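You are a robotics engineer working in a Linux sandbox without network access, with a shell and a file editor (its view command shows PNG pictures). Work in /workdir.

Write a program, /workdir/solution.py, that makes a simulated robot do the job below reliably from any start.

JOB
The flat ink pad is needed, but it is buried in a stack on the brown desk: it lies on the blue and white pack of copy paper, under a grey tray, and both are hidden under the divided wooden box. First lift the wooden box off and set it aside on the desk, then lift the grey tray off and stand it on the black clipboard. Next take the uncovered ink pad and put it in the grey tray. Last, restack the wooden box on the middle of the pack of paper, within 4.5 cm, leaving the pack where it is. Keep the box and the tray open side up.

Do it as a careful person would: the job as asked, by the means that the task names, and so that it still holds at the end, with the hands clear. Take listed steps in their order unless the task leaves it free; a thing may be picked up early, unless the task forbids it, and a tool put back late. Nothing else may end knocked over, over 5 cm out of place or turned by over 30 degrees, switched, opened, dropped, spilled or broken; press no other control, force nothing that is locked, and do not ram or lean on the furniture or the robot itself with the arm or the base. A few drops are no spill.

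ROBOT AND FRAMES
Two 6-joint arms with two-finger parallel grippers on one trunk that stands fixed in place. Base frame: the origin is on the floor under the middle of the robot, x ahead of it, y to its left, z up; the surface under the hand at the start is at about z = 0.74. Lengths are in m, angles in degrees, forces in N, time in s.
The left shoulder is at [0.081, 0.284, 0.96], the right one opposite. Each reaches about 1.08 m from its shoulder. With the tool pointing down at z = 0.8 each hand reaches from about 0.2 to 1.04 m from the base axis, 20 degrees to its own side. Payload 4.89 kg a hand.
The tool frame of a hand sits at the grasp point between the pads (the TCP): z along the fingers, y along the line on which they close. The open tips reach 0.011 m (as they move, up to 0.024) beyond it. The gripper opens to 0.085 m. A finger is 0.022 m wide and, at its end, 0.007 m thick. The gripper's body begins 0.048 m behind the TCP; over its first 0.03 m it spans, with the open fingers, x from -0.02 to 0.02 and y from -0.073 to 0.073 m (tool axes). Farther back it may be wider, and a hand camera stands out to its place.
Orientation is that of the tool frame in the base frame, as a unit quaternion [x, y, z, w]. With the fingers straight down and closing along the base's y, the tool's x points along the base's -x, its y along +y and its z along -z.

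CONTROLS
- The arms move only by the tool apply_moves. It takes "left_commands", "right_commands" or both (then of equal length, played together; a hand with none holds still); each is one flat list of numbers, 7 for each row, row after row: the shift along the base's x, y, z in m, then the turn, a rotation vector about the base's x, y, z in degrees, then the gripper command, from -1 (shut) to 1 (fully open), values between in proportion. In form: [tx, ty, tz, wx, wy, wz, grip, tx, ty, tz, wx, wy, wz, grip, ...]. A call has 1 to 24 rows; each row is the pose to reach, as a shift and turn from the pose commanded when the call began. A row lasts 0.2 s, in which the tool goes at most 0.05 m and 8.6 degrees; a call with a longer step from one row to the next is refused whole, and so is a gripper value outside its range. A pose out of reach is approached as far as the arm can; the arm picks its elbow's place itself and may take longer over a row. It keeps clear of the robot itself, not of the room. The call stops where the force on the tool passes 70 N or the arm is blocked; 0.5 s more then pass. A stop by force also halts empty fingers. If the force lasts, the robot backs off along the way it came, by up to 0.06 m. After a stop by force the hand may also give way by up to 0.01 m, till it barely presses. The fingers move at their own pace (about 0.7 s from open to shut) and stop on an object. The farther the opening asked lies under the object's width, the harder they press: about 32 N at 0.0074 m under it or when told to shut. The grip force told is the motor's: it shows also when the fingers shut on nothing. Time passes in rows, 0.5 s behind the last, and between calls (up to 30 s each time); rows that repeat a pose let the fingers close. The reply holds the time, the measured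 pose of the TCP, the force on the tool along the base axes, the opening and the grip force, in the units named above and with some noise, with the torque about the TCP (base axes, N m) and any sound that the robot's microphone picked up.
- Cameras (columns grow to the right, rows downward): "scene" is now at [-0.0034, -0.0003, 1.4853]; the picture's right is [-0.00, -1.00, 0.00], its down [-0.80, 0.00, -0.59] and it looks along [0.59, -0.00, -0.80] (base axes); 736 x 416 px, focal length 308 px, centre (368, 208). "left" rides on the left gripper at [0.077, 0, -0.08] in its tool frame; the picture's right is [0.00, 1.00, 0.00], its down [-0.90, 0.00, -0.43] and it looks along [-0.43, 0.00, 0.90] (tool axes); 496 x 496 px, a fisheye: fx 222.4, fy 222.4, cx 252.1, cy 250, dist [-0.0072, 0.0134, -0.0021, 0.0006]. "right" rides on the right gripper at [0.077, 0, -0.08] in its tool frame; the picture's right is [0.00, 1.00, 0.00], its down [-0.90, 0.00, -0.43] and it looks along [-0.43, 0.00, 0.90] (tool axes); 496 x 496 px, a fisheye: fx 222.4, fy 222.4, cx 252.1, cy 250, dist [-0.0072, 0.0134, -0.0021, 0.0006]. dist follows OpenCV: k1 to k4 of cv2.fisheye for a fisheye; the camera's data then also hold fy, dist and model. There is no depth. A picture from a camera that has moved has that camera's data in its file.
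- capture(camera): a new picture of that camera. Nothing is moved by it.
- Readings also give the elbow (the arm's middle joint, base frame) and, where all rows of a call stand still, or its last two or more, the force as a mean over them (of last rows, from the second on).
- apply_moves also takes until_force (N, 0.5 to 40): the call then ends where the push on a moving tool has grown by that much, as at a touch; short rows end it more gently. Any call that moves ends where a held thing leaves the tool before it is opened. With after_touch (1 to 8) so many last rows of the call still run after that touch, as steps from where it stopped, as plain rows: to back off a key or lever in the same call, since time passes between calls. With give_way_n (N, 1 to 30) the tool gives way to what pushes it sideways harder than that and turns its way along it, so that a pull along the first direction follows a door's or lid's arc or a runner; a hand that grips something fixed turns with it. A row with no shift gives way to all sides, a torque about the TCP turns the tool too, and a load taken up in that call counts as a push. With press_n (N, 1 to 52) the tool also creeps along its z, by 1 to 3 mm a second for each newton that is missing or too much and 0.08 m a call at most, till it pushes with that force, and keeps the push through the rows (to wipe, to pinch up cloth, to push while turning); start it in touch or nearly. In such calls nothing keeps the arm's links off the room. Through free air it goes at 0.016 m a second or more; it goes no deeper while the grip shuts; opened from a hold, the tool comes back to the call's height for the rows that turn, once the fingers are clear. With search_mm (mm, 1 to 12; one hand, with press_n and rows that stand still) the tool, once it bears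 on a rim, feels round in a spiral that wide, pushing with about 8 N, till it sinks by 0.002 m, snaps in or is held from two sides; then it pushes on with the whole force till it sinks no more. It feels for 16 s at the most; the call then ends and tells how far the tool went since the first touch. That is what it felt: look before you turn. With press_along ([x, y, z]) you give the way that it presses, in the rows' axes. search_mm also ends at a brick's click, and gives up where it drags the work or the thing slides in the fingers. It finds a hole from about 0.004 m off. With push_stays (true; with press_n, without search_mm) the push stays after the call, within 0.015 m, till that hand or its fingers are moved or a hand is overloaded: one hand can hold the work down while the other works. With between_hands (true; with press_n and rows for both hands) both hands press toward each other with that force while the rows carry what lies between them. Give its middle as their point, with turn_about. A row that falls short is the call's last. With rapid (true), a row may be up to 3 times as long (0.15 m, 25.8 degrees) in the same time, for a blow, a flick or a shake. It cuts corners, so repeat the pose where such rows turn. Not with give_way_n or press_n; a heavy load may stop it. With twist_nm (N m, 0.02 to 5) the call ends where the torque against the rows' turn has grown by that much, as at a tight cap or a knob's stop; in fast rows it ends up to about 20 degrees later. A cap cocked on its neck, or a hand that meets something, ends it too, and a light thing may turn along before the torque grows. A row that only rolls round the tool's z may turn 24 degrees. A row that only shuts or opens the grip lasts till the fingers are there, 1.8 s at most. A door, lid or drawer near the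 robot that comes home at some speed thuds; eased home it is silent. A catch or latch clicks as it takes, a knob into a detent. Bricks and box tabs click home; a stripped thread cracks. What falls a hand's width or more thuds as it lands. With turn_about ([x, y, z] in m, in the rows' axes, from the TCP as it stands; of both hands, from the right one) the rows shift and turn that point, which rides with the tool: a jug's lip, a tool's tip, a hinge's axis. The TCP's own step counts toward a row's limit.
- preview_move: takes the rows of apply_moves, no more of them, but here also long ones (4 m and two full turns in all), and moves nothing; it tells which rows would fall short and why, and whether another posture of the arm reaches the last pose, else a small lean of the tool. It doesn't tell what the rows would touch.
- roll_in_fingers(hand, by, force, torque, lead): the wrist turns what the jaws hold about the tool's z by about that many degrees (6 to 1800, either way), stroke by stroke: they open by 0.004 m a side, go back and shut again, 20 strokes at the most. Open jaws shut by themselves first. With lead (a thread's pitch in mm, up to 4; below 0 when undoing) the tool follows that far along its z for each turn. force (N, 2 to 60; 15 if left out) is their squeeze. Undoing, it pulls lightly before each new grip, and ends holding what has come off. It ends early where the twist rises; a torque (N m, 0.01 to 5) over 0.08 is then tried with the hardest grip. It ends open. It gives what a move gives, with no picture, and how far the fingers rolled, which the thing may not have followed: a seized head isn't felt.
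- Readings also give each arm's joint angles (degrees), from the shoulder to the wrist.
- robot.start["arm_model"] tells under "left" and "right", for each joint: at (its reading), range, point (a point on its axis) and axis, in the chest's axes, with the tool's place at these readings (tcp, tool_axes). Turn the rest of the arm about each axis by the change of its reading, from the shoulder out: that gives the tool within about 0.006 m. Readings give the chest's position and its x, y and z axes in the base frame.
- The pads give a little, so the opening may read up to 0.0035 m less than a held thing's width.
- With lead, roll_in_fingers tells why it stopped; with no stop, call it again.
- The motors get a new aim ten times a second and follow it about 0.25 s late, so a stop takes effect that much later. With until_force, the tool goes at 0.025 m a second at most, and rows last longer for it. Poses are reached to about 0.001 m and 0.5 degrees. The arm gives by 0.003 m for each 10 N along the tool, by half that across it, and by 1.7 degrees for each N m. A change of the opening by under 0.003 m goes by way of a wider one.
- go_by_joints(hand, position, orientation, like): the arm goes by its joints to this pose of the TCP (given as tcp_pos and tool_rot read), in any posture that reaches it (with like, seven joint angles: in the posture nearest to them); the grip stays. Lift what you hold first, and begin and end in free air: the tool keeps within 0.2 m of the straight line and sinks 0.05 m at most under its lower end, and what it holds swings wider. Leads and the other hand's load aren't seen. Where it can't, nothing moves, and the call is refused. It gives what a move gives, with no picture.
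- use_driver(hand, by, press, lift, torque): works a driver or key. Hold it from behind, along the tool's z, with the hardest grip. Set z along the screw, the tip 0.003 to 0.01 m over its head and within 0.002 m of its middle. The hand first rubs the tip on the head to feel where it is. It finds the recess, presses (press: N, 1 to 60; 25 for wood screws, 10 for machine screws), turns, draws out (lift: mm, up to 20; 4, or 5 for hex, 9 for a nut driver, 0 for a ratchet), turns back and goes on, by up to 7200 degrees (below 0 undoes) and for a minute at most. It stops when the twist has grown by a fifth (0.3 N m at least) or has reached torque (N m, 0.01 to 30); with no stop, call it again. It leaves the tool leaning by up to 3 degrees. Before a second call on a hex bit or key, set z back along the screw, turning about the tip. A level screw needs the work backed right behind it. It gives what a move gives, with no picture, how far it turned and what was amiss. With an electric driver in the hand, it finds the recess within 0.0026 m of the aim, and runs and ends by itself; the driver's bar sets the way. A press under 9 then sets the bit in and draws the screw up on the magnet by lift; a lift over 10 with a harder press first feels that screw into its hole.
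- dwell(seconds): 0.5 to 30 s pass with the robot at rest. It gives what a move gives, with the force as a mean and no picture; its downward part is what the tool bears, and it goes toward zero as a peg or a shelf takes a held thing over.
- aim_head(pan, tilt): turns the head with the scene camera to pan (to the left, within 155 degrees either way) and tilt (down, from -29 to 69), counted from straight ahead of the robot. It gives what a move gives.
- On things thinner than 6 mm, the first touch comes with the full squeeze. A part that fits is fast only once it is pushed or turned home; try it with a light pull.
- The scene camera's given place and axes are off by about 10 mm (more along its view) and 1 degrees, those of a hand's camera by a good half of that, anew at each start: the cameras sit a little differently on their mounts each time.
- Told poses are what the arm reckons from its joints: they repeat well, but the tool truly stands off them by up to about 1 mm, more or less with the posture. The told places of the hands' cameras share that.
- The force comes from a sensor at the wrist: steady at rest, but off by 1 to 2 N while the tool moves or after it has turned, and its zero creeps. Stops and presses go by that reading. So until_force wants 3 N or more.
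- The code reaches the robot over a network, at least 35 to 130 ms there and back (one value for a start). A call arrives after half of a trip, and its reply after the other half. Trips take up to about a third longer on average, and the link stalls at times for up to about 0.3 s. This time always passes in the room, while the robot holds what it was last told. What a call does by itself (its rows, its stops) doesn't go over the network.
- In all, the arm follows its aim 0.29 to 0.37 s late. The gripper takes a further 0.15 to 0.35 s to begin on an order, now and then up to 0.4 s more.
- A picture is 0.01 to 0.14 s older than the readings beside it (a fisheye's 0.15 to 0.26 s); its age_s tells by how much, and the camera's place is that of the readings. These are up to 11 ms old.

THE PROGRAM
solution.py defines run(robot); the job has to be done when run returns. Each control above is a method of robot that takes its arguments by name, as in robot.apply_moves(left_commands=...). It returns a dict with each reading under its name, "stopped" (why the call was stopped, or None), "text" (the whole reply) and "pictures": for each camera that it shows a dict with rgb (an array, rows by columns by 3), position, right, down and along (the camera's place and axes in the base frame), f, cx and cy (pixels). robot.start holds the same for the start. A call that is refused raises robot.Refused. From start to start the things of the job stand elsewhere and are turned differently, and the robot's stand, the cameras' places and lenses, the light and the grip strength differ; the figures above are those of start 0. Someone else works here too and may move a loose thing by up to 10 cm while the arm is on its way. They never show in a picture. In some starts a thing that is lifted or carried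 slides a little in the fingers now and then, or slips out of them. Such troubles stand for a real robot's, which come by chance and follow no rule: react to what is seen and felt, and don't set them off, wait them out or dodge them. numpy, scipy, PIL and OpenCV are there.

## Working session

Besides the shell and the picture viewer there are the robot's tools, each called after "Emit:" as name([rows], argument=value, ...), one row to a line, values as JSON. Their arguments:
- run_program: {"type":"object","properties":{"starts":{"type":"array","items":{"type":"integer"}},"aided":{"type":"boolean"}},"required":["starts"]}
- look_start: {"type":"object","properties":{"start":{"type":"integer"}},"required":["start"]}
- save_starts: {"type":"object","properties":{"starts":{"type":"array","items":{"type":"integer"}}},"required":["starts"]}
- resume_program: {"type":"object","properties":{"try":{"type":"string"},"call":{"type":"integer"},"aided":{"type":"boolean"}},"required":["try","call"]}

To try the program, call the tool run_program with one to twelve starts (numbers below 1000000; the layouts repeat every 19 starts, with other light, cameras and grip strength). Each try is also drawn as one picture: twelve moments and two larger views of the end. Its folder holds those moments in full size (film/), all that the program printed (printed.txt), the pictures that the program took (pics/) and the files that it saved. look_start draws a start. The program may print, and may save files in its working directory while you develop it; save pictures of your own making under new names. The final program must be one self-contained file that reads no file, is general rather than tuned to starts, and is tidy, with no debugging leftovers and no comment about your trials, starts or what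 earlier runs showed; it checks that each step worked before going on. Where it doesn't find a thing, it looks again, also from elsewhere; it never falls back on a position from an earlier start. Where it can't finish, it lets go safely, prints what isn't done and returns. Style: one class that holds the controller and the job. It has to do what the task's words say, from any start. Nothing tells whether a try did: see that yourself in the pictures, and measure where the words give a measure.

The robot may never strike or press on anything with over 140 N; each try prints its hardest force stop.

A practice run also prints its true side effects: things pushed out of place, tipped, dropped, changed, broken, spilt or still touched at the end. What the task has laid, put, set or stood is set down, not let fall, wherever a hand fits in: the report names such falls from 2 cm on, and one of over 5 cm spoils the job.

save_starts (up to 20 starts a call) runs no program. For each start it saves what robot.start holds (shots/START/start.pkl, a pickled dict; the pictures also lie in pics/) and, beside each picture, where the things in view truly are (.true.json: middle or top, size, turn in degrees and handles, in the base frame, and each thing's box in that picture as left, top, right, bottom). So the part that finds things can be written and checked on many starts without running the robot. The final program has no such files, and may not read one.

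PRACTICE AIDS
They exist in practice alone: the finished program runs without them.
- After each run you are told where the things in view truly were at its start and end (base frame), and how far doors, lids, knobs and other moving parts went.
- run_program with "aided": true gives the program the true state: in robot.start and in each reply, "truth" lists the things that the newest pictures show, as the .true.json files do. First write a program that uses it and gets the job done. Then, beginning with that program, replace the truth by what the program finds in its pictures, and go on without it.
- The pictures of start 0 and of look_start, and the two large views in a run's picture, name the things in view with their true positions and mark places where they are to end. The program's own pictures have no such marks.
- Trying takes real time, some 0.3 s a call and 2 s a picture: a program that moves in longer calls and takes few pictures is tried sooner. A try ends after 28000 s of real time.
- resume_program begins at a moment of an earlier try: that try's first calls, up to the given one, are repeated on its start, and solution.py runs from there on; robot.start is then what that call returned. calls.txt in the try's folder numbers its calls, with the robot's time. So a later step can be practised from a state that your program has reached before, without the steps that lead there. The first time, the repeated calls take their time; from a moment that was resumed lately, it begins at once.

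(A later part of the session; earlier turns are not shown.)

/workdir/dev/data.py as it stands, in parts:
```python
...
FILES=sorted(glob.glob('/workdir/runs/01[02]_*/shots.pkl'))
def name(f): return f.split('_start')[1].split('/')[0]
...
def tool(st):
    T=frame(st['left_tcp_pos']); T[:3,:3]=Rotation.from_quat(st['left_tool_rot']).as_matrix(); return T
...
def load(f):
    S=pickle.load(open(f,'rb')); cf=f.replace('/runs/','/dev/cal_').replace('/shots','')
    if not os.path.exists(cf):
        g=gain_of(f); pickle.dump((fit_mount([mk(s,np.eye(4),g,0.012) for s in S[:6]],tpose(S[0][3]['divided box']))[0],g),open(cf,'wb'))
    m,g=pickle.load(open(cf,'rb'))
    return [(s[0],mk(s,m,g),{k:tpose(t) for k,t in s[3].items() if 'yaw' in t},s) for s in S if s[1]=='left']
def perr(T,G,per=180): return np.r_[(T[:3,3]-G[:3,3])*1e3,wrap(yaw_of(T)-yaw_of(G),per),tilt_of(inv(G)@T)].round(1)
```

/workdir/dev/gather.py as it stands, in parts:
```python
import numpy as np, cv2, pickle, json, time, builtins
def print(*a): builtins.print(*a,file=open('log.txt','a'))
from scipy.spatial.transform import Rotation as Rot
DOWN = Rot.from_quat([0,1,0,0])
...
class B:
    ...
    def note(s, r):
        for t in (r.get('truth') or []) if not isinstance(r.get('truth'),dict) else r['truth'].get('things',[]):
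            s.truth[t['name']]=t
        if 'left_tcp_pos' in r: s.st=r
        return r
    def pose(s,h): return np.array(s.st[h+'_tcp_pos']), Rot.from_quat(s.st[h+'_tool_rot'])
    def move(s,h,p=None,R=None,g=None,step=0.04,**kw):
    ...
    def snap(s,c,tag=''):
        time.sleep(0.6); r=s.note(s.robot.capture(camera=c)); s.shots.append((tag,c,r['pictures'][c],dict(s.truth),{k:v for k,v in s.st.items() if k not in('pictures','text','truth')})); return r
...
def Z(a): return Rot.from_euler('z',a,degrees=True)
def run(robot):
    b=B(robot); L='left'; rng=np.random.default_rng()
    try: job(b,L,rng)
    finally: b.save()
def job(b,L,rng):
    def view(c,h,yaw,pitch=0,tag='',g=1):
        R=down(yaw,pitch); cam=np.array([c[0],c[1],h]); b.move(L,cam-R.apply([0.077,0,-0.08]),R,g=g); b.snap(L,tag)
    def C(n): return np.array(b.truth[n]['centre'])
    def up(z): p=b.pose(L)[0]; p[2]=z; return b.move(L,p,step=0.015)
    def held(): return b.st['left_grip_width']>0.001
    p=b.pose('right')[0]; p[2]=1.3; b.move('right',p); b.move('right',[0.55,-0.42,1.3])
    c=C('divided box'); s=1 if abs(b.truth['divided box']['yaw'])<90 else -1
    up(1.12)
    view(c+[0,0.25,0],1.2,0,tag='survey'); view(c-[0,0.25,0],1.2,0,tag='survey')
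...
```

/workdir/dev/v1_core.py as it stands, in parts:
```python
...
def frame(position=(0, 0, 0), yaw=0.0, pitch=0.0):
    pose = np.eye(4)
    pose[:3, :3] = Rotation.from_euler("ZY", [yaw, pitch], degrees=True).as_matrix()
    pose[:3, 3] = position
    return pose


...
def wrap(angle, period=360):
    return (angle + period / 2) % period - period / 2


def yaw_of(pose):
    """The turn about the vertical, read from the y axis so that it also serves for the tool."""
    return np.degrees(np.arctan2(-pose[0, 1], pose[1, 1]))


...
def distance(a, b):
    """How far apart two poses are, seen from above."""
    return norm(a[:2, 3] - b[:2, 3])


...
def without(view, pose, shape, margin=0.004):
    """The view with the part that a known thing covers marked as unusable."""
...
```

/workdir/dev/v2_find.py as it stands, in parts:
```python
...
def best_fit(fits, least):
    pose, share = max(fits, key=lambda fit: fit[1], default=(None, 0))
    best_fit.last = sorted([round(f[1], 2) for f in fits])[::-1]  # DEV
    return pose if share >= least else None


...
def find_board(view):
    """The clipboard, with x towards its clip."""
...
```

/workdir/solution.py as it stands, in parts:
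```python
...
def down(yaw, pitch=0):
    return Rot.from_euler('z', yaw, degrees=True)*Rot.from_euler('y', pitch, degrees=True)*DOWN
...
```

View /workdir/v/t.png

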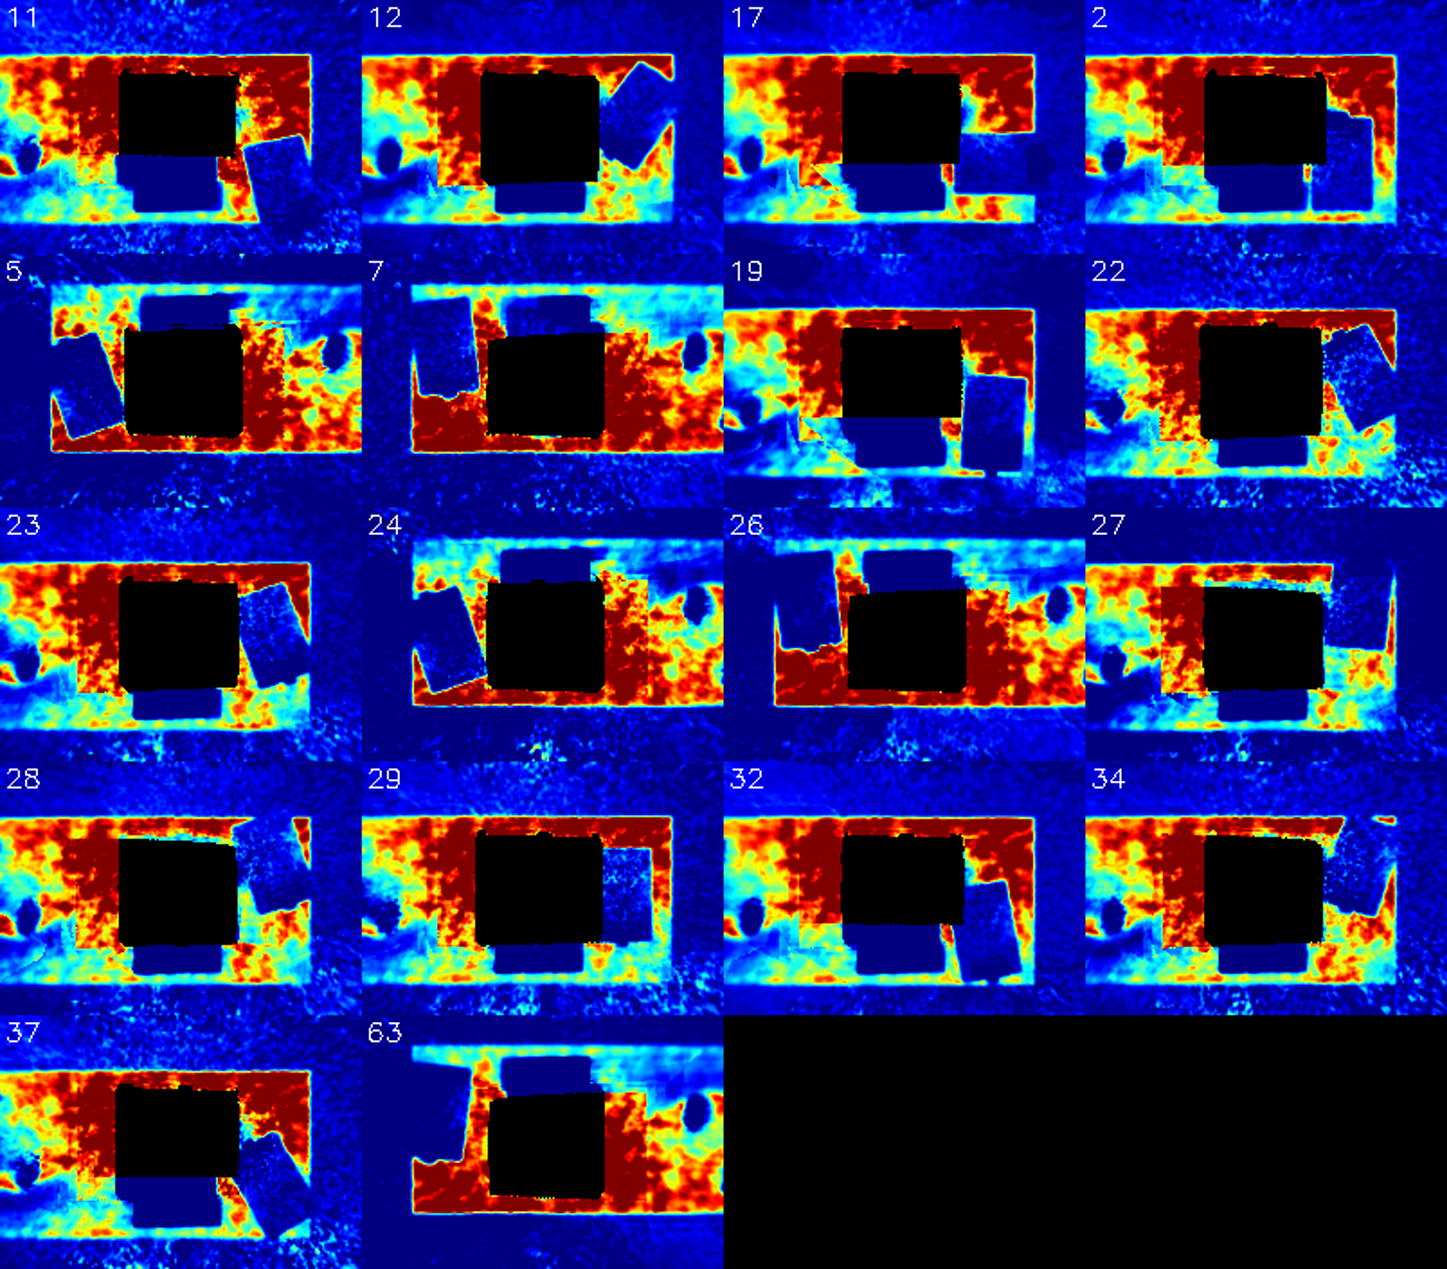

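```bash
cd /workdir/dev && export OMP_NUM_THREADS=1 && cat > t1.py <<'E'
from data import *
N={'box':'divided box','tray':'ball tray','pad':'ink pad'}
for k,n in N.items():
  print(k)
  for f in FILES:
    S=pickle.load(open(f,'rb')); out=[]
    for s in S:
        if s[0]==k+'held':
            t=s[3][n]; T=inv(tool(s[4]))@frame(t['centre'],t['yaw'])
            out.append(f"{(T[:3,3]*1e3).round().astype(int)} y{wrap(t['yaw']-yaw_of(tool(s[4])),90):.0f} t{t['tilt']} w{s[4]['left_grip_width']*1e3:.1f} F{s[4]['left_grasp_force']:.0f}")
    print('  ',name(f),' | '.join(out))
E
python3 t1.py; grep -h -B3 SLIP ../runs/01[02]*/log.txt | cut -c1-230
```

```text
box
   11 [ 0 -1 20] y-0 t6 w8.1 F39 | [ 1  1 21] y-0 t0 w8.1 F39
   12 [ 1  1 20] y-0 t6 w7.9 F31 | [ 0 -1 27] y-0 t0 w7.9 F31
   17 [ 0  0 20] y-0 t6 w8.0 F29 | [ 0  0 20] y0 t1 w8.0 F30
   2 [ 0  0 20] y-0 t6 w8.1 F28 | [ 0  0 20] y-0 t1 w8.1 F27
   5 [ 0  0 21] y-0 t6 w8.1 F22 | [ 0  0 21] y0 t0 w8.1 F21
   7 [ 2  0 21] y0 t6 w7.9 F39 | [ 1  0 21] y0 t0 w7.9 F39
   19 [-1  0 21] y-0 t6 w8.1 F45 | [-1  0 21] y-0 t0 w8.1 F45
   22 [ 0  0 21] y0 t6 w7.9 F38 | [ 0  0 21] y-0 t0 w7.9 F38
   23 [ 0  0 21] y0 t6 w8.1 F23 | [ 0 -1 21] y-0 t0 w8.1 F24
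   24 [ 1  0 20] y0 t6 w8.1 F23 | [ 1 -1 19] y0 t1 w8.1 F23
   26 [ 0  0 20] y-0 t6 w8.0 F25 | [ 0  0 21] y0 t1 w8.0 F25
   27 [ 0  0 20] y-0 t6 w8.1 F22 | [ 0  1 21] y-0 t0 w8.1 F21
   28 [ 0  0 20] y0 t6 w7.9 F36 | [-1 -1 20] y-0 t0 w7.9 F36
   29 [-1  0 20] y0 t6 w8.0 F33 | [ 1  0 21] y-0 t0 w8.0 F33
   32 [-1  0 22] y0 t6 w8.1 F26 | [-1  0 21] y-1 t0 w8.1 F26
   34 [ 0  0 21] y0 t6 w8.0 F23 | [ 0  0 21] y-1 t0 w8.0 F23
   37 [ 0  0 20] y-0 t6 w8.1 F29 | [ 1  0 25] y-0 t0 w8.1 F29
   63 [ 0  0 20] y0 t6 w8.0 F34 | [ 0  0 20] y0 t1 w8.0 F33
tray
   11 [ -1 -78  15] y-0 t6 w2.7 F34 | [ -1 -78  15] y-0 t0 w2.7 F34
   12 [  0 -79  15] y0 t6 w2.9 F26 | [  0 -79  22] y-0 t0 w2.9 F26
   17 [  0 -79  14] y0 t6 w2.7 F25 | [  0 -79  14] y0 t1 w2.7 F25
   2 [  0 -79  15] y-0 t6 w2.7 F23 | [  1 -79  15] y0 t1 w2.7 F23
   5 [ 0 79 15] y0 t6 w2.9 F18 | [ 1 79 15] y0 t1 w2.9 F18
   7 [ 0 79 14] y-0 t6 w2.9 F34 | [ 0 79 14] y-0 t0 w2.9 F35
   19 [  0 -78  15] y-0 t6 w2.9 F40 | [  0 -78  15] y0 t0 w2.9 F40
   22 [  0 -78  14] y0 t6 w2.9 F33 | [  0 -78  14] y-0 t0 w2.9 F33
   23 [  0 -79  14] y0 t6 w2.7 F20 | [  1 -79  14] y-0 t0 w2.7 F20
   24 [ 1 78 15] y0 t6 w2.7 F19 | [ 0 79 14] y0 t1 w2.7 F19
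   26 [ 0 79 14] y-0 t6 w2.8 F21 | [-1 79 14] y0 t1 w2.8 F21
   27 [  0 -78  14] y-0 t6 w3.0 F18 | [ -1 -79  15] y-0 t1 w3.0 F18
   28 [  0 -79  14] y-0 t6 w2.9 F31 | [  0 -79  14] y0 t0 w2.9 F31
   29 [ -1 -78  15] y0 t6 w2.9 F28 | [ -2 -78  15] y0 t0 w2.9 F28
   32 [  0 -78  19] y0 t6 w2.9 F22 | [  0 -78  20] y-0 t1 w2.9 F22
   34 [ -1 -79  15] y0 t6 w2.8 F18 | [  0 -79  16] y0 t1 w2.8 F19
   37 [  1 -79  14] y0 t6 w2.7 F23 | [  0 -78  15] y0 t1 w2.7 F24
   63 [ 0 78 14] y-0 t6 w2.8 F29 | [-1 80 14] y0 t0 w2.8 F30
pad
   11 [ 0 36 16] y0 t0 w72.4 F38 | [ 0 36 16] y-0 t0 w72.4 F38
   12 [ 1 36 17] y-0 t0 w72.4 F31 | [-64 -85  61] y24 t0 w0.0 F24 | [-2 34 59] y0 t0 w0.0 F25 | [-1 36 16] y-0 t0 w72.4 F30 | [ 1 36 16] y0 t0 w72.4 F30
   17 [ 1 36 16] y0 t0 w72.4 F30 | [ 0 36 16] y0 t0 w72.4 F30
   2 [ 0 36 16] y0 t0 w72.3 F28 | [  0  40 103] y6 t0 w0.0 F23 | [ 0 36 16] y-0 t1 w72.3 F28 | [ 0 35 17] y0 t1 w72.3 F27
   5 [  0 -36  16] y0 t0 w72.4 F21 | [  1 -36  17] y-0 t0 w72.4 F22
   7 [  0 -36  17] y0 t0 w72.4 F39 | [  0 -37  17] y0 t0 w72.4 F38
   19 [ 0 36 17] y-0 t1 w72.3 F44 | [-1 36 16] y0 t0 w72.3 F44
   22 [ 0 36 17] y-0 t0 w72.4 F37 | [ 0 36 17] y0 t0 w72.4 F37
   23 [ 0 36 17] y0 t0 w72.3 F24 | [ 0 36 17] y0 t0 w72.3 F23
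   24 [  0 -36  16] y0 t0 w72.4 F24 | [  1 -36  17] y-0 t1 w72.4 F24
   26 [  0 -36  16] y0 t0 w72.4 F25 | [ -1 -36  16] y-0 t0 w72.4 F24
   27 [-1 36 16] y-0 t0 w72.5 F22 | [ 0 36 16] y0 t1 w72.5 F22
   28 [ 0 37 16] y-0 t0 w72.4 F36 | [ 0 37 17] y0 t1 w72.4 F35
   29 [ 0 37 17] y-0 t0 w72.4 F33 | [ 0 36 17] y-0 t0 w72.4 F33
   32 [ 1 36 17] y0 t0 w72.3 F26 | [ 1 36 17] y-0 t1 w72.3 F26
   34 [ 0 36 17] y-0 t0 w72.4 F23 | [-1 35 17] y0 t1 w72.4 F23
   37 [ 0 36 17] y-0 t0 w72.4 F28 | [ 0 35 16] y-1 t1 w72.4 F28
   63 [  0 -36  16] y0 t0 w72.5 F34 | [ -1 -66 102] y-0 t0 w34.0 F2
```

```bash
cd /workdir && cat runs/012_start19/calls.txt | cut -c1-150 | sed -n 50,85p; grep -n "" runs/012_start63/log.txt | sed -n 36,50p | cut -c1-220; for d in 005 006 007 008 009; do echo == $d; tail -n 14 runs/${d}_start0/printed.txt | cut -c1-200; done
```

```text
50 86.5 s apply_moves
51 89.0 s apply_moves
52 92.2 s apply_moves
53 92.9 s capture
54 96.0 s apply_moves
55 96.7 s capture
56 98.3 s apply_moves
57 99.0 s capture
58 100.4 s apply_moves
59 101.1 s capture
60 102.0 s apply_moves
61 104.5 s apply_moves
62 105.5 s apply_moves
63 107.7 s apply_moves
64 109.0 s apply_moves
65 109.8 s capture
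66 112.7 s apply_moves
67 113.5 s capture
68 115.2 s apply_moves
69 117.5 s apply_moves
70 118.9 s apply_moves
71 121.6 s apply_moves
72 122.9 s apply_moves
73 123.7 s capture
74 125.8 s apply_moves
75 126.6 s capture
76 128.6 s apply_moves
77 129.3 s capture
78 130.7 s apply_moves
79 132.7 s apply_moves
80 134.4 s apply_moves
81 136.4 s apply_moves
82 138.4 s apply_moves
83 141.2 s apply_moves
84 143.0 s apply_moves
85 145.8 s apply_moves
36:left t 99.5 pos [0.677, 0.32, 0.8698] err [-0.      0.      0.0002] F [0.3, 0.3, -0.9] M [-0.04, 0.05, 0.0] w 0.0851 0.2 None []
37:left t 101.6 pos [0.601, 0.3559, 0.8501] err [-0.001   0.0001 -0.0001] F [0.7, -0.3, -1.1] M [0.04, 0.11, 0.0] w 0.0851 0.0 None []
38:left t 103.2 pos [0.5989, 0.3559, 0.8246] err [0.0011 0.0001 0.0004] F [0.2, -0.7, -0.2] M [0.1, 0.04, 0.01] w 0.0851 0.0 None []
39:left t 105.6 pos [0.6004, 0.3558, 0.8068] err [-0.0004  0.0002 -0.0068] F [0.3, 0.5, -0.1] M [-0.07, 0.01, 0.01] w 0.0851 0.1 stopped in row 9 (left hand): the force on the tool changed by as much as was asked; the co
40:left t 106.5 pos [0.6002, 0.3557, 0.8154] err [0.0002 0.0001 0.0004] F [0.5, -0.5, -0.1] M [0.06, 0.07, -0.01] w 0.0851 0.1 None []
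41:left t 108.4 pos [0.6004, 0.3557, 0.8166] err [-0.0002  0.     -0.0012] F [0.8, -0.7, 2.1] M [0.09, 0.16, -0.03] w 0.0725 33.4 None []
42:left t 109.8 pos [0.6, 0.3559, 0.8591] err [ 0.0004 -0.0002  0.0009] F [-1.0, 0.3, -1.3] M [-0.03, -0.15, -0.01] w 0.0725 33.7 None []
43:left t 113.6 pos [0.755, 0.0316, 0.8596] err [ 0.0007 -0.0022  0.0004] F [-0.7, -1.4, -0.6] M [0.27, -0.16, -0.05] w 0.034 2.1 stopped in row 11 (left hand): the held thing left the tool; the commanded pose is now the
44:left t 116.0 pos [0.7549, 0.0318, 0.7907] err [ 0.0001 -0.0002 -0.0007] F [0.0, -0.8, 0.4] M [0.18, -0.07, -0.04] w 0.0 27.1 None []
45:left t 117.2 pos [0.7549, 0.0315, 0.7889] err [ 0.      0.0003 -0.0282] F [-0.5, -0.4, 1.4] M [0.07, -0.06, -0.01] w 0.0 28.1 stopped in row 3 (left hand): the force on the tool changed by as much as was asked; the co
46:left t 118.9 pos [0.7548, 0.0315, 0.7884] err [0.0001 0.     0.0005] F [-0.4, -0.4, -0.5] M [0.07, -0.07, 0.02] w 0.0849 0.0 None []
47:left t 121.2 pos [0.7545, 0.0316, 0.9007] err [ 0.0003 -0.0001 -0.0007] F [-0.6, -0.3, 0.0] M [0.05, -0.09, -0.01] w 0.0849 0.0 None []
48:left t 122.5 pos [0.729, -0.0514, 0.9196] err [ 0.0004 -0.      0.0004] F [-0.1, 0.6, -0.4] M [-0.09, 0.01, 0.0] w 0.0849 0.1 None []
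49:left t 128.3 pos [0.6507, 0.3976, 1.0002] err [-0.0007 -0.0006 -0.0002] F [1.0, 2.0, -1.8] M [-0.43, 0.24, 0.08] w 0.0849 0.0 None []
50:left t 130.9 pos [0.6296, 0.6333, 0.9998] err [0.0004 0.0007 0.0002] F [0.7, 2.7, -1.7] M [-0.51, 0.2, 0.08] w 0.0849 0.0 None []
== 005
left t 62.6 pos [0.5498, 0.1292, 0.8502] err [ 0.0002  0.0008 -0.0002] F [-0.7, 0.0, 0.0] M [-0.02, -0.11, 0.02] w 0.0852 0.0 None []
left t 65.8 pos [0.5497, 0.13, 0.8502] err [ 0.0003  0.     -0.0002] F [1.1, 5.4, 1.2] M [-0.78, 0.08, 0.09] w 0.0852 0.0 None []
left t 67.4 pos [0.5509, 0.1705, 0.8399] err [-0.0009 -0.0005  0.0001] F [0.2, 5.5, 1.5] M [-0.58, -0.05, 0.07] w 0.0852 0.1 None []
left t 70.6 pos [0.5494, 0.1297, 0.8799] err [0.0006 0.0003 0.0001] F [-0.1, -0.4, -0.4] M [0.05, 0.0, 0.0] w 0.0852 0.0 None []
left t 72.3 pos [0.5305, 0.1302, 0.8407] err [-0.0005 -0.0002 -0.0007] F [-1.0, -0.5, 1.3] M [0.07, -0.02, 0.03] w 0.0852 0.0 None []
{'name': 'divided box', 'centre': [0.53, -0.107, 0.789], 'size': [0.2, 0.36, 0.098], 'yaw': -89.0, 'tilt': 0, 'foot_top_z': [0.74, 0.838]}
{'name': 'brown desk', 'centre': [0.52, -0.415, 0.37], 'size': [1.83, 0.47, 0.74], 'yaw': -90.0, 'tilt': 0, 'foot_top_z': [0.0, 0.74]}
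{'name': 'ball tray', 'centre': [0.546, 0.129, 0.825], 'size': [0.16, 0.22, 0.035], 'yaw': 0.0, 'tilt': 0, 'foot_top_z': [0.808, 0.843]}
{'name': 'clipboard', 'centre': [0.438, 0.376, 0.746], 'size': [0.26, 0.17, 0.013], 'yaw': -176.0, 'tilt': 0, 'foot_top_z': [0.74, 0.752]}
{'name': 'ream of paper', 'centre': [0.5, 0.13, 0.766], 'size': [0.3, 0.212, 0.052], 'yaw': 0.0, 'tilt': 0, 'foot_top_z': [0.74, 0.792]}
{'name': 'clipboard clip', 'centre': [0.337, 0.369, 0.751], 'moves': 'turns', 'axis': [0.06, -1.0, 0.0], 'pivot': [0.322, 0.368, 0.749], 'now': -0.0, 'shut_open': [0.0, 30.0]}
{'name': 'computer screen', 'centre': [0.442, -0.57, 0.964], 'handles': [[0.453, -0.567, 1.127]], 'moves': 'turns', 'axis': [0.23, -0.97, 0.0], 'pivot': [0.399, -0.58, 0.974], 'now': -0.2, 'shut_open'
{'name': 'computer mouse', 'centre': [0.479, -0.278, 0.758], 'size': [0.06, 0.108, 0.037], 'yaw': -78.0, 'tilt': 0, 'foot_top_z': [0.74, 0.777]}
{'name': 'ink pad', 'centre': [0.55, 0.13, 0.8], 'size': [0.11, 0.144, 0.016], 'yaw': 0.0, 'tilt': 0, 'foot_top_z': [0.792, 0.808]}
== 006
left t 44.0 pos [0.4705, 0.133, 0.8491] err [ 0.0002 -0.0002 -0.001 ] F [-0.4, 0.5, -1.7] M [-0.08, 0.07, -0.02] w 0.0029 27.2 None []
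{'name': 'ball tray', 'centre': [0.549, 0.131, 0.834], 'size': [0.16, 0.22, 0.035], 'yaw': 0.0, 'tilt': 6, 'foot_top_z': [0.805, 0.863]}
left t 45.2 pos [0.4704, 0.1329, 0.8539] err [0.0001 0.0001 0.0002] F [-0.3, 0.5, -1.7] M [-0.08, 0.08, -0.01] w 0.0029 27.5 None []
{'name': 'ball tray', 'centre': [0.548, 0.131, 0.839], 'size': [0.16, 0.22, 0.035], 'yaw': 0.0, 'tilt': 6, 'foot_top_z': [0.81, 0.868]}
left t 46.4 pos [0.4701, 0.1329, 0.8587] err [0.0003 0.     0.0002] F [-0.2, -0.2, -1.2] M [0.04, 0.11, -0.01] w 0.0029 27.5 None []
{'name': 'ball tray', 'centre': [0.548, 0.131, 0.844], 'size': [0.16, 0.22, 0.035], 'yaw': 0.0, 'tilt': 6, 'foot_top_z': [0.815, 0.873]}
left t 47.6 pos [0.471, 0.133, 0.8639] err [-0.0009 -0.0001 -0.0002] F [-0.7, 0.8, -1.6] M [-0.12, 0.03, -0.01] w 0.0029 27.6 None []
{'name': 'ball tray', 'centre': [0.549, 0.131, 0.849], 'size': [0.16, 0.22, 0.035], 'yaw': 0.0, 'tilt': 6, 'foot_top_z': [0.82, 0.878]}
left t 48.8 pos [0.4711, 0.1328, 0.869] err [-0.0001  0.0002 -0.0001] F [-0.2, 0.2, -1.6] M [-0.04, 0.08, 0.0] w 0.0029 27.5 None []
{'name': 'ball tray', 'centre': [0.549, 0.131, 0.854], 'size': [0.16, 0.22, 0.035], 'yaw': 0.0, 'tilt': 6, 'foot_top_z': [0.825, 0.883]}
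left t 50.0 pos [0.4708, 0.1326, 0.8739] err [0.0003 0.0002 0.0001] F [-0.3, 0.7, -1.8] M [-0.12, 0.08, 0.01] w 0.0029 27.0 None []
{'name': 'ball tray', 'centre': [0.549, 0.131, 0.859], 'size': [0.16, 0.22, 0.035], 'yaw': 0.0, 'tilt': 6, 'foot_top_z': [0.83, 0.888]}
left t 51.2 pos [0.4707, 0.1329, 0.879] err [ 0.0001 -0.0003 -0.0001] F [-0.2, 0.5, -1.5] M [-0.07, 0.11, -0.01] w 0.0029 27.6 None []
{'name': 'ball tray', 'centre': [0.549, 0.131, 0.864], 'size': [0.16, 0.22, 0.035], 'yaw': 0.0, 'tilt': 6, 'foot_top_z': [0.835, 0.894]}
== 007
left t 59.7 pos [0.5502, 0.1303, 0.8499] err [-0.0002 -0.0003  0.0001] F [0.4, -0.2, -0.1] M [0.03, 0.05, -0.01] w 0.0852 0.0 None []
left t 62.9 pos [0.5502, 0.1298, 0.85] err [-0.0002  0.0002  0.    ] F [1.3, 5.2, 0.5] M [-0.75, 0.16, 0.08] w 0.0852 0.0 None []
left t 64.5 pos [0.5504, 0.1504, 0.8348] err [-0.0004 -0.0004  0.0002] F [0.8, 4.9, 2.0] M [-0.48, 0.04, 0.01] w 0.0852 0.1 None []
left t 67.7 pos [0.5492, 0.1292, 0.8804] err [ 0.0008  0.0008 -0.0004] F [-0.1, 0.2, -0.4] M [-0.01, -0.01, -0.03] w 0.0852 0.1 None []
left t 69.4 pos [0.551, 0.1299, 0.8345] err [-0.001   0.0001  0.0005] F [-1.2, 0.2, 0.6] M [0.0, -0.09, -0.06] w 0.0852 0.0 None []
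{'name': 'divided box', 'centre': [0.53, -0.107, 0.789], 'size': [0.2, 0.36, 0.098], 'yaw': -89.0, 'tilt': 0, 'foot_top_z': [0.74, 0.838]}
{'name': 'brown desk', 'centre': [0.52, -0.415, 0.37], 'size': [1.83, 0.47, 0.74], 'yaw': -90.0, 'tilt': 0, 'foot_top_z': [0.0, 0.74]}
{'name': 'ball tray', 'centre': [0.473, 0.386, 0.761], 'size': [0.16, 0.22, 0.035], 'yaw': 94.0, 'tilt': 0, 'foot_top_z': [0.744, 0.779]}
{'name': 'clipboard', 'centre': [0.437, 0.384, 0.746], 'size': [0.26, 0.17, 0.013], 'yaw': -176.0, 'tilt': 0, 'foot_top_z': [0.74, 0.752]}
{'name': 'ream of paper', 'centre': [0.5, 0.13, 0.766], 'size': [0.3, 0.212, 0.052], 'yaw': 0.0, 'tilt': 0, 'foot_top_z': [0.74, 0.792]}
{'name': 'clipboard clip', 'centre': [0.336, 0.377, 0.751], 'moves': 'turns', 'axis': [0.07, -1.0, 0.0], 'pivot': [0.321, 0.376, 0.749], 'now': -0.0, 'shut_open': [0.0, 30.0]}
{'name': 'computer screen', 'centre': [0.442, -0.57, 0.964], 'handles': [[0.453, -0.567, 1.127]], 'moves': 'turns', 'axis': [0.23, -0.97, 0.0], 'pivot': [0.399, -0.58, 0.974], 'now': -0.2, 'shut_open'
{'name': 'computer mouse', 'centre': [0.479, -0.278, 0.758], 'size': [0.06, 0.108, 0.037], 'yaw': -78.0, 'tilt': 0, 'foot_top_z': [0.74, 0.777]}
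{'name': 'ink pad', 'centre': [0.55, 0.13, 0.8], 'size': [0.11, 0.144, 0.016], 'yaw': 0.0, 'tilt': 0, 'foot_top_z': [0.792, 0.808]}
== 008
left t 72.9 pos [0.5497, 0.0933, 0.8503] err [ 0.0003  0.0007 -0.0003] F [-0.7, 0.9, -0.9] M [-0.06, -0.06, -0.01] w 0.0852 0.0 None []
left t 73.9 pos [0.5496, 0.0944, 0.8301] err [ 0.0004 -0.0004 -0.0001] F [-0.3, 0.0, 0.0] M [-0.01, 0.0, 0.0] w 0.0852 0.1 None []
left t 75.6 pos [0.5503, 0.0942, 0.8241] err [-0.0003 -0.0002 -0.0291] F [0.3, 0.1, 0.2] M [-0.02, -0.02, 0.0] w 0.0852 0.2 stopped in row 5 (left hand): the force on the tool changed by as much as wa
left t 76.6 pos [0.5504, 0.0944, 0.8301] err [-0.0001 -0.0002  0.    ] F [0.7, 0.4, -1.1] M [-0.08, 0.1, -0.03] w 0.0852 0.1 None []
left t 79.5 pos [0.5516, 0.0942, 0.8369] err [-0.0012  0.0002 -0.0068] F [-0.9, 1.8, 14.1] M [-0.05, 0.04, -0.01] w 0.0 21.9 None []
Traceback (most recent call last):
  File "solution.py", line 38, in run
    b.move(L,g=-1); b.snap(L); print(b.truth['ink pad'])
                                     ~~~~~~~^^^^^^^^^^^
KeyError: 'ink pad'
== 009
left t 87.6 pos [0.5505, 0.0938, 0.807] err [-0.0005  0.0002 -0.012 ] F [-0.5, -1.1, 1.3] M [0.16, -0.06, 0.02] w 0.0852 0.0 stopped in row 15 (left hand): the force on the tool changed by as much as 
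left t 88.6 pos [0.5501, 0.094, 0.813] err [ 0.0004 -0.0002  0.    ] F [0.1, 0.0, -0.3] M [0.01, 0.03, -0.01] w 0.0852 0.0 None []
left t 90.7 pos [0.5504, 0.0938, 0.8165] err [-0.0003  0.0002 -0.0035] F [-1.2, 0.6, 9.2] M [0.2, 0.12, 0.08] w 0.0724 31.6 None []
{'name': 'ink pad', 'centre': [0.55, 0.13, 0.8], 'size': [0.11, 0.144, 0.016], 'yaw': 0.0, 'tilt': 0, 'foot_top_z': [0.792, 0.808]}
left t 92.9 pos [0.55, 0.0937, 0.843] err [0.0004 0.0001 0.0035] F [-0.2, 0.2, -1.0] M [-0.03, -0.05, -0.02] w 0.0724 31.4 None []
{'name': 'ink pad', 'centre': [0.549, 0.13, 0.826], 'size': [0.11, 0.144, 0.016], 'yaw': 0.0, 'tilt': 1, 'foot_top_z': [0.817, 0.835]}
left t 95.9 pos [0.4367, 0.3845, 0.8501] err [ 0.0003 -0.0005 -0.0001] F [0.5, 4.7, 0.4] M [-0.66, 0.03, 0.08] w 0.0724 31.5 None []
{'name': 'ink pad', 'centre': [0.472, 0.387, 0.833], 'size': [0.11, 0.144, 0.016], 'yaw': -86.0, 'tilt': 0, 'foot_top_z': [0.825, 0.842]}
left t 98.1 pos [0.4374, 0.3838, 0.7896] err [-0.0004  0.0002  0.0004] F [0.9, 5.1, 0.6] M [-0.73, 0.09, 0.09] w 0.0724 31.9 None []
left t 100.2 pos [0.4375, 0.3836, 0.7736] err [-0.0005  0.0004 -0.0236] F [0.0, 0.1, 1.1] M [-0.1, -0.11, -0.01] w 0.0724 31.4 stopped in row 8 (left hand): the force on the tool changed by as much as
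{'name': 'ink pad', 'centre': [0.473, 0.386, 0.757], 'size': [0.11, 0.144, 0.016], 'yaw': -86.0, 'tilt': 0, 'foot_top_z': [0.749, 0.765]}
left t 101.8 pos [0.4374, 0.3836, 0.7736] err [0.0001 0.     0.    ] F [-0.7, 0.1, 0.3] M [-0.03, -0.12, -0.02] w 0.0852 0.2 None []
left t 103.6 pos [0.4364, 0.3847, 0.9505] err [ 0.0006 -0.0007 -0.0005] F [-0.8, -0.1, -0.2] M [0.0, -0.11, -0.04] w 0.0852 0.2 None []
{'name': 'ink pad', 'centre': [0.473, 0.386, 0.757], 'size': [0.11, 0.144, 0.016], 'yaw': -86.0, 'tilt': 0, 'foot_top_z': [0.749, 0.765]}
```

```bash
cd /workdir && python3 - <<'E'
s=open('dev/gather.py').read()
s=s[:s.index('def run(robot)')].replace("def print(*a): builtins.print(*a,file=open('log.txt','a'))","def print(*a): builtins.print(*a,file=open('log.txt','a'))\nP=builtins.print")
s+='''
def run(robot):
    b=B(robot); L='left'; b.note(robot.dwell(seconds=0.5)); b.snap(L)
    t=b.truth['ink pad']; c=np.array(t['centre']); P(t)
    def touch(p,w,z0=0.025):
        b.move(L,[p[0],p[1],0.84],g=w/0.0425-1); b.move(L,[p[0],p[1],0.83]); r=b.move(L,[p[0],p[1],0.795],step=0.002,until_force=3); z=b.pose(L)[0][2]; b.move(L,[p[0],p[1],0.84]); return round(z,4),r['left_grip_width'],r['left_wrist_force'][2]
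    for w in (0.085,0.08,0.076,0.072,0.06,0.04,0.02,0.0):
        P('pack',w,touch(c+[-0.11,0,0],w))
    for y in (-0.036,-0.07,0.037,0.011,0.07):
        P('pad y',y,touch(c+Z(t['yaw']).apply([0,y,0]),0))
    for w in (0.085,0.081,0.078,0.076):
        P('straddle',w,touch(c+Z(t['yaw']).apply([0,-0.036,0]),w))
'''
open('solution.py','w').write(s)
E
```

```text
(no output)
```

Emit:
resume_program(try="runs/012_start19", call=56, aided=true)

```text
start 19: the program ran to its end; ended at 203 s after 70 calls; force stops 0; side effects: none; picture: runs/013_start19/film.png
truly, at the start (base frame, m): divided box middle [0.555, 0.137, 0.892], turned 0.0 degrees; brown desk middle [0.52, -0.415, 0.37], turned -90.0 degrees; ball tray middle [0.55, 0.132, 0.825], turned 0.0 degrees; clipboard middle [0.437, 0.384, 0.746], turned -176.0 degrees; ream of paper middle [0.5, 0.13, 0.766], turned 0.0 degrees; computer mouse middle [0.479, -0.278, 0.758], turned -78.0 degrees; computer power button middle [0.427, -0.385, 0.817], slid to -0.0 (shut 0.0, open 0.003); clipboard clip middle [0.336, 0.377, 0.751], turned to -0.0 degrees (shut 0.0, open 30.0)
truly, at the end (base frame, m): divided box middle [0.52, -0.108, 0.789], turned -90.0 degrees; brown desk middle [0.52, -0.415, 0.37], turned -90.0 degrees; ball tray middle [0.477, 0.388, 0.761], turned 94.0 degrees; clipboard middle [0.437, 0.384, 0.746], turned -176.0 degrees; ink pad middle [0.55, 0.129, 0.8], turned 0.0 degrees; ream of paper middle [0.5, 0.13, 0.766], turned 0.0 degrees; clipboard clip middle [0.336, 0.377, 0.751], turned to -0.0 degrees (shut 0.0, open 30.0); computer screen middle [0.442, -0.57, 0.964], turned to -0.2 degrees (shut 0.0, open 12.0); computer mouse middle [0.479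, -0.278, 0.758], turned -78.0 degrees
truly, parts that move: computer power button slides from 0 (shut) to 3 (open) mm: -0 at the start, -0 to -0 on the way, -0 at the end; clipboard clip turns from 0 (shut) to 30 (open) degrees: -0 at the start, -0 to -0 on the way, -0 at the end; computer screen turns from 0 (shut) to 12 (open) degrees: -0.2 at the start, -0.2 to -0.2 on the way, -0.2 at the end
{'name': 'ink pad', 'centre': [0.55, 0.13, 0.8], 'size': [0.11, 0.144, 0.016], 'yaw': 0.0, 'tilt': 0, 'foot_top_z': [0.792, 0.808]}
pack 0.085 (np.float64(0.8028), 0.0853, 0.5)
pack 0.08 (np.float64(0.8049), 0.0803, 0.7)
pack 0.076 (np.float64(0.8062), 0.0764, 0.3)
pack 0.072 (np.float64(0.8076), 0.0723, 0.8)
pack 0.06 (np.float64(0.8108), 0.0603, 1.2)
pack 0.04 (np.float64(0.8146), 0.0403, 1.0)
pack 0.02 (np.float64(0.8163), 0.0203, 0.9)
pack 0.0 (np.float64(0.8158), 0.0, 0.9)
pad y -0.036 (np.float64(0.83), 0.0, 0.3)
pad y -0.07 (np.float64(0.8319), 0.0, 0.7)
pad y 0.037 (np.float64(0.8202), 0.0, 0.4)
pad y 0.011 (np.float64(0.8199), 0.0, 0.1)
pad y 0.07 (np.float64(0.8248), 0.0, 1.0)
straddle 0.085 (np.float64(0.8068), 0.0853, 0.3)
straddle 0.081 (np.float64(0.8086), 0.0811, 1.6)
straddle 0.078 (np.float64(0.8097), 0.078, 0.7)
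straddle 0.076 (np.float64(0.8104), 0.0764, 0.8)
```

```bash
cd /workdir && python3 - <<'E'
s=open('solution.py').read()
s=s[:s.index('def run(robot)')]
s+='''
def run(robot):
    b=B(robot); L='left'; b.note(robot.dwell(seconds=0.5)); b.snap(L)
    for w in (0.073,0.072,0.071,0.070,0.068,0.065):
        t=b.truth['ink pad']; c=np.array(t['centre']); p=c+Z(t['yaw']).apply([0,-0.0355,0])
        b.move(L,[p[0],p[1],0.83],down(t['yaw']),g=1); b.move(L,[p[0],p[1],0.812],step=0.005); r=b.move(L,g=w/0.0425-1); r=b.note(robot.dwell(seconds=1))
        o=[w,r['left_tcp_pos'][2],r['left_grip_width'],r['left_grasp_force'],r['left_wrist_force'][2]]
        r=b.move(L,[p[0],p[1],0.824],step=0.005)
        for k in range(2):
            r=b.note(robot.dwell(seconds=0.5+4*k)); b.snap(L); t=b.truth['ink pad']; o+=['|',round(r['left_tcp_pos'][2]-t['centre'][2],4),t['tilt'],r['left_grip_width'],r['left_grasp_force']]
        P(*o); b.move(L,[p[0],p[1],0.805],step=0.003,until_force=3); b.move(L,g=1); b.move(L,[p[0],p[1],0.83]); b.snap(L)
'''
open('solution.py','w').write(s)
E
```

```text
(no output)
```

Emit:
resume_program(try="runs/012_start19", call=56, aided=true)

```text
start 19: the program ran to its end; ended at 219 s after 80 calls; force stops 0; side effects: none; picture: runs/014_start19/film.png
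truly, at the start (base frame, m): divided box middle [0.555, 0.137, 0.892], turned 0.0 degrees; brown desk middle [0.52, -0.415, 0.37], turned -90.0 degrees; ball tray middle [0.55, 0.132, 0.825], turned 0.0 degrees; clipboard middle [0.437, 0.384, 0.746], turned -176.0 degrees; ream of paper middle [0.5, 0.13, 0.766], turned 0.0 degrees; computer mouse middle [0.479, -0.278, 0.758], turned -78.0 degrees; computer power button middle [0.427, -0.385, 0.817], slid to -0.0 (shut 0.0, open 0.003); clipboard clip middle [0.336, 0.377, 0.751], turned to -0.0 degrees (shut 0.0, open 30.0)
truly, at the end (base frame, m): divided box middle [0.52, -0.108, 0.789], turned -90.0 degrees; brown desk middle [0.52, -0.415, 0.37], turned -90.0 degrees; ball tray middle [0.477, 0.388, 0.761], turned 94.0 degrees; clipboard middle [0.437, 0.384, 0.746], turned -176.0 degrees; ink pad middle [0.55, 0.126, 0.8], turned 0.0 degrees; ream of paper middle [0.5, 0.13, 0.766], turned 0.0 degrees; clipboard clip middle [0.336, 0.377, 0.751], turned to -0.0 degrees (shut 0.0, open 30.0); computer screen middle [0.442, -0.57, 0.964], turned to -0.2 degrees (shut 0.0, open 12.0); computer mouse middle [0.479, -0.278, 0.758], turned -78.0 degrees
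truly, parts that move: computer power button slides from 0 (shut) to 3 (open) mm: -0 at the start, -0 to -0 on the way, -0 at the end; clipboard clip turns from 0 (shut) to 30 (open) degrees: -0 at the start, -0 to -0 on the way, -0 at the end; computer screen turns from 0 (shut) to 12 (open) degrees: -0.2 at the start, -0.2 to -0.2 on the way, -0.2 at the end
0.073 0.8148 0.0744 3.6 5.7 | 0.0185 0 0.0733 0.0 | 0.0185 0 0.0733 0.0
0.072 0.8122 0.0759 17.1 -0.1 | 0.0125 0 0.0759 17.1 | 0.0125 0 0.0759 17.2
0.071 0.8125 0.0759 25.5 1.8 | 0.0128 0 0.0759 26.1 | 0.0129 0 0.0759 25.6
0.07 0.8121 0.0759 26.6 0.5 | 0.0119 0 0.0759 26.9 | 0.0119 0 0.0759 26.2
0.068 0.8126 0.0759 44.6 0.2 | 0.0128 0 0.0759 44.3 | 0.0128 0 0.0759 43.8
0.065 0.8124 0.0759 43.3 0.6 | 0.0123 0 0.0759 43.1 | 0.0122 0 0.0759 43.2
```

```bash
cd /workdir/dev && export OMP_NUM_THREADS=1 && cat > t1.py <<'E'
from data import *
from multiprocessing import Pool
cv2.setNumThreads(1)
def one(f):
    D=load(f); out=[]
    for d in [D[0],D[1],[d for d in D if d[0]=='tray'][0]]:
        t=d[2]; v=without(d[1],t['divided box'],BOX); T=find_board(v)
        out.append(f"{distance(v.camera,t['clipboard']):.2f} {None if T is None else abs(perr(T,t['clipboard'],360)).max()} {np.array(best_fit.last)}")
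    return name(f)+' '+' | '.join(out)
with Pool(2) as p: print('\n'.join(p.map(one,FILES)))
E
python3 t1.py
```

```text
11 0.16 3.5 [3.4  2.15 2.1 ] | 0.55 960.3 [1.86 1.69 1.5 ] | 0.32 216.3 [1.61 1.53 1.49]
12 0.03 3.6 [2.96 2.06 1.73] | 0.51 202.7 [1.72 1.56 1.47] | 0.26 5.3 [2.85 1.6  1.59]
17 0.10 1.7 [3.38 2.43 1.9 ] | 0.52 950.5 [1.83 1.78 1.57] | 0.28 4.5 [2.86 2.05 2.02]
2 0.11 2.3 [3.03 2.33 2.17] | 0.47 179.7 [1.59 1.58 1.53] | 0.24 1.5 [3.05 2.32 1.74]
5 0.53 186.9 [1.77 1.74 1.52] | 0.03 0.5 [3.33 1.8  1.59] | 0.28 1.0 [3.2  1.75 1.64]
7 0.53 212.5 [1.7  1.5  1.35] | 0.11 1.8 [3.2  2.66 2.13] | 0.29 1.8 [2.92 2.27 1.73]
19 0.12 1.7 [3.89 2.74 2.34] | 0.50 191.5 [1.68 1.59 1.37] | 0.27 2.0 [3.04 1.68 1.65]
22 0.02 2.9 [3.28 2.13 1.91] | 0.48 213.8 [1.75 1.66 1.66] | 0.27 3.4 [2.9  1.7  1.63]
23 0.01 2.0 [3.45 2.33 1.82] | 0.51 941.3 [1.89 1.8  1.66] | 0.26 2.0 [3.29 1.97 1.71]
24 0.52 214.5 [1.72 1.42 1.39] | 0.03 1.0 [3.43 2.19 1.61] | 0.28 1.1 [3.14 1.58 1.57]
26 0.53 214.8 [1.78 1.49 1.36] | 0.10 0.7 [3.34 2.58 1.86] | 0.29 0.5 [2.89 1.67 1.59]
27 0.09 3.0 [3.22 1.9  1.75] | 0.51 947.1 [1.88 1.77 1.76] | 0.28 2.5 [2.89 1.76 1.74]
28 0.06 1.0 [2.97 2.04 1.58] | 0.51 204.9 [1.73 1.71 1.61] | 0.27 1.8 [2.96 1.72 1.63]
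29 0.04 2.3 [3.42 2.31 1.72] | 0.42 140.7 [1.69 1.67 1.43] | 0.22 2.0 [3.   1.87 1.81]
32 0.12 1.0 [3.55 2.   1.89] | 0.48 906.2 [1.81 1.77 1.73] | 0.25 1.1 [2.98 2.06 1.56]
34 0.07 2.2 [3.05 2.11 1.75] | 0.52 948.8 [1.96 1.81 1.73] | 0.28 2.5 [2.7  1.7  1.68]
37 0.12 2.1 [2.59 1.83 1.35] | 0.48 203.0 [1.78 1.72 1.67] | 0.28 2.6 [2.8  2.09 1.59]
63 0.55 235.9 [1.7  1.36 1.3 ] | 0.10 2.8 [3.25 2.23 2.04] | 0.31 2.6 [2.83 2.13 1.63]
```

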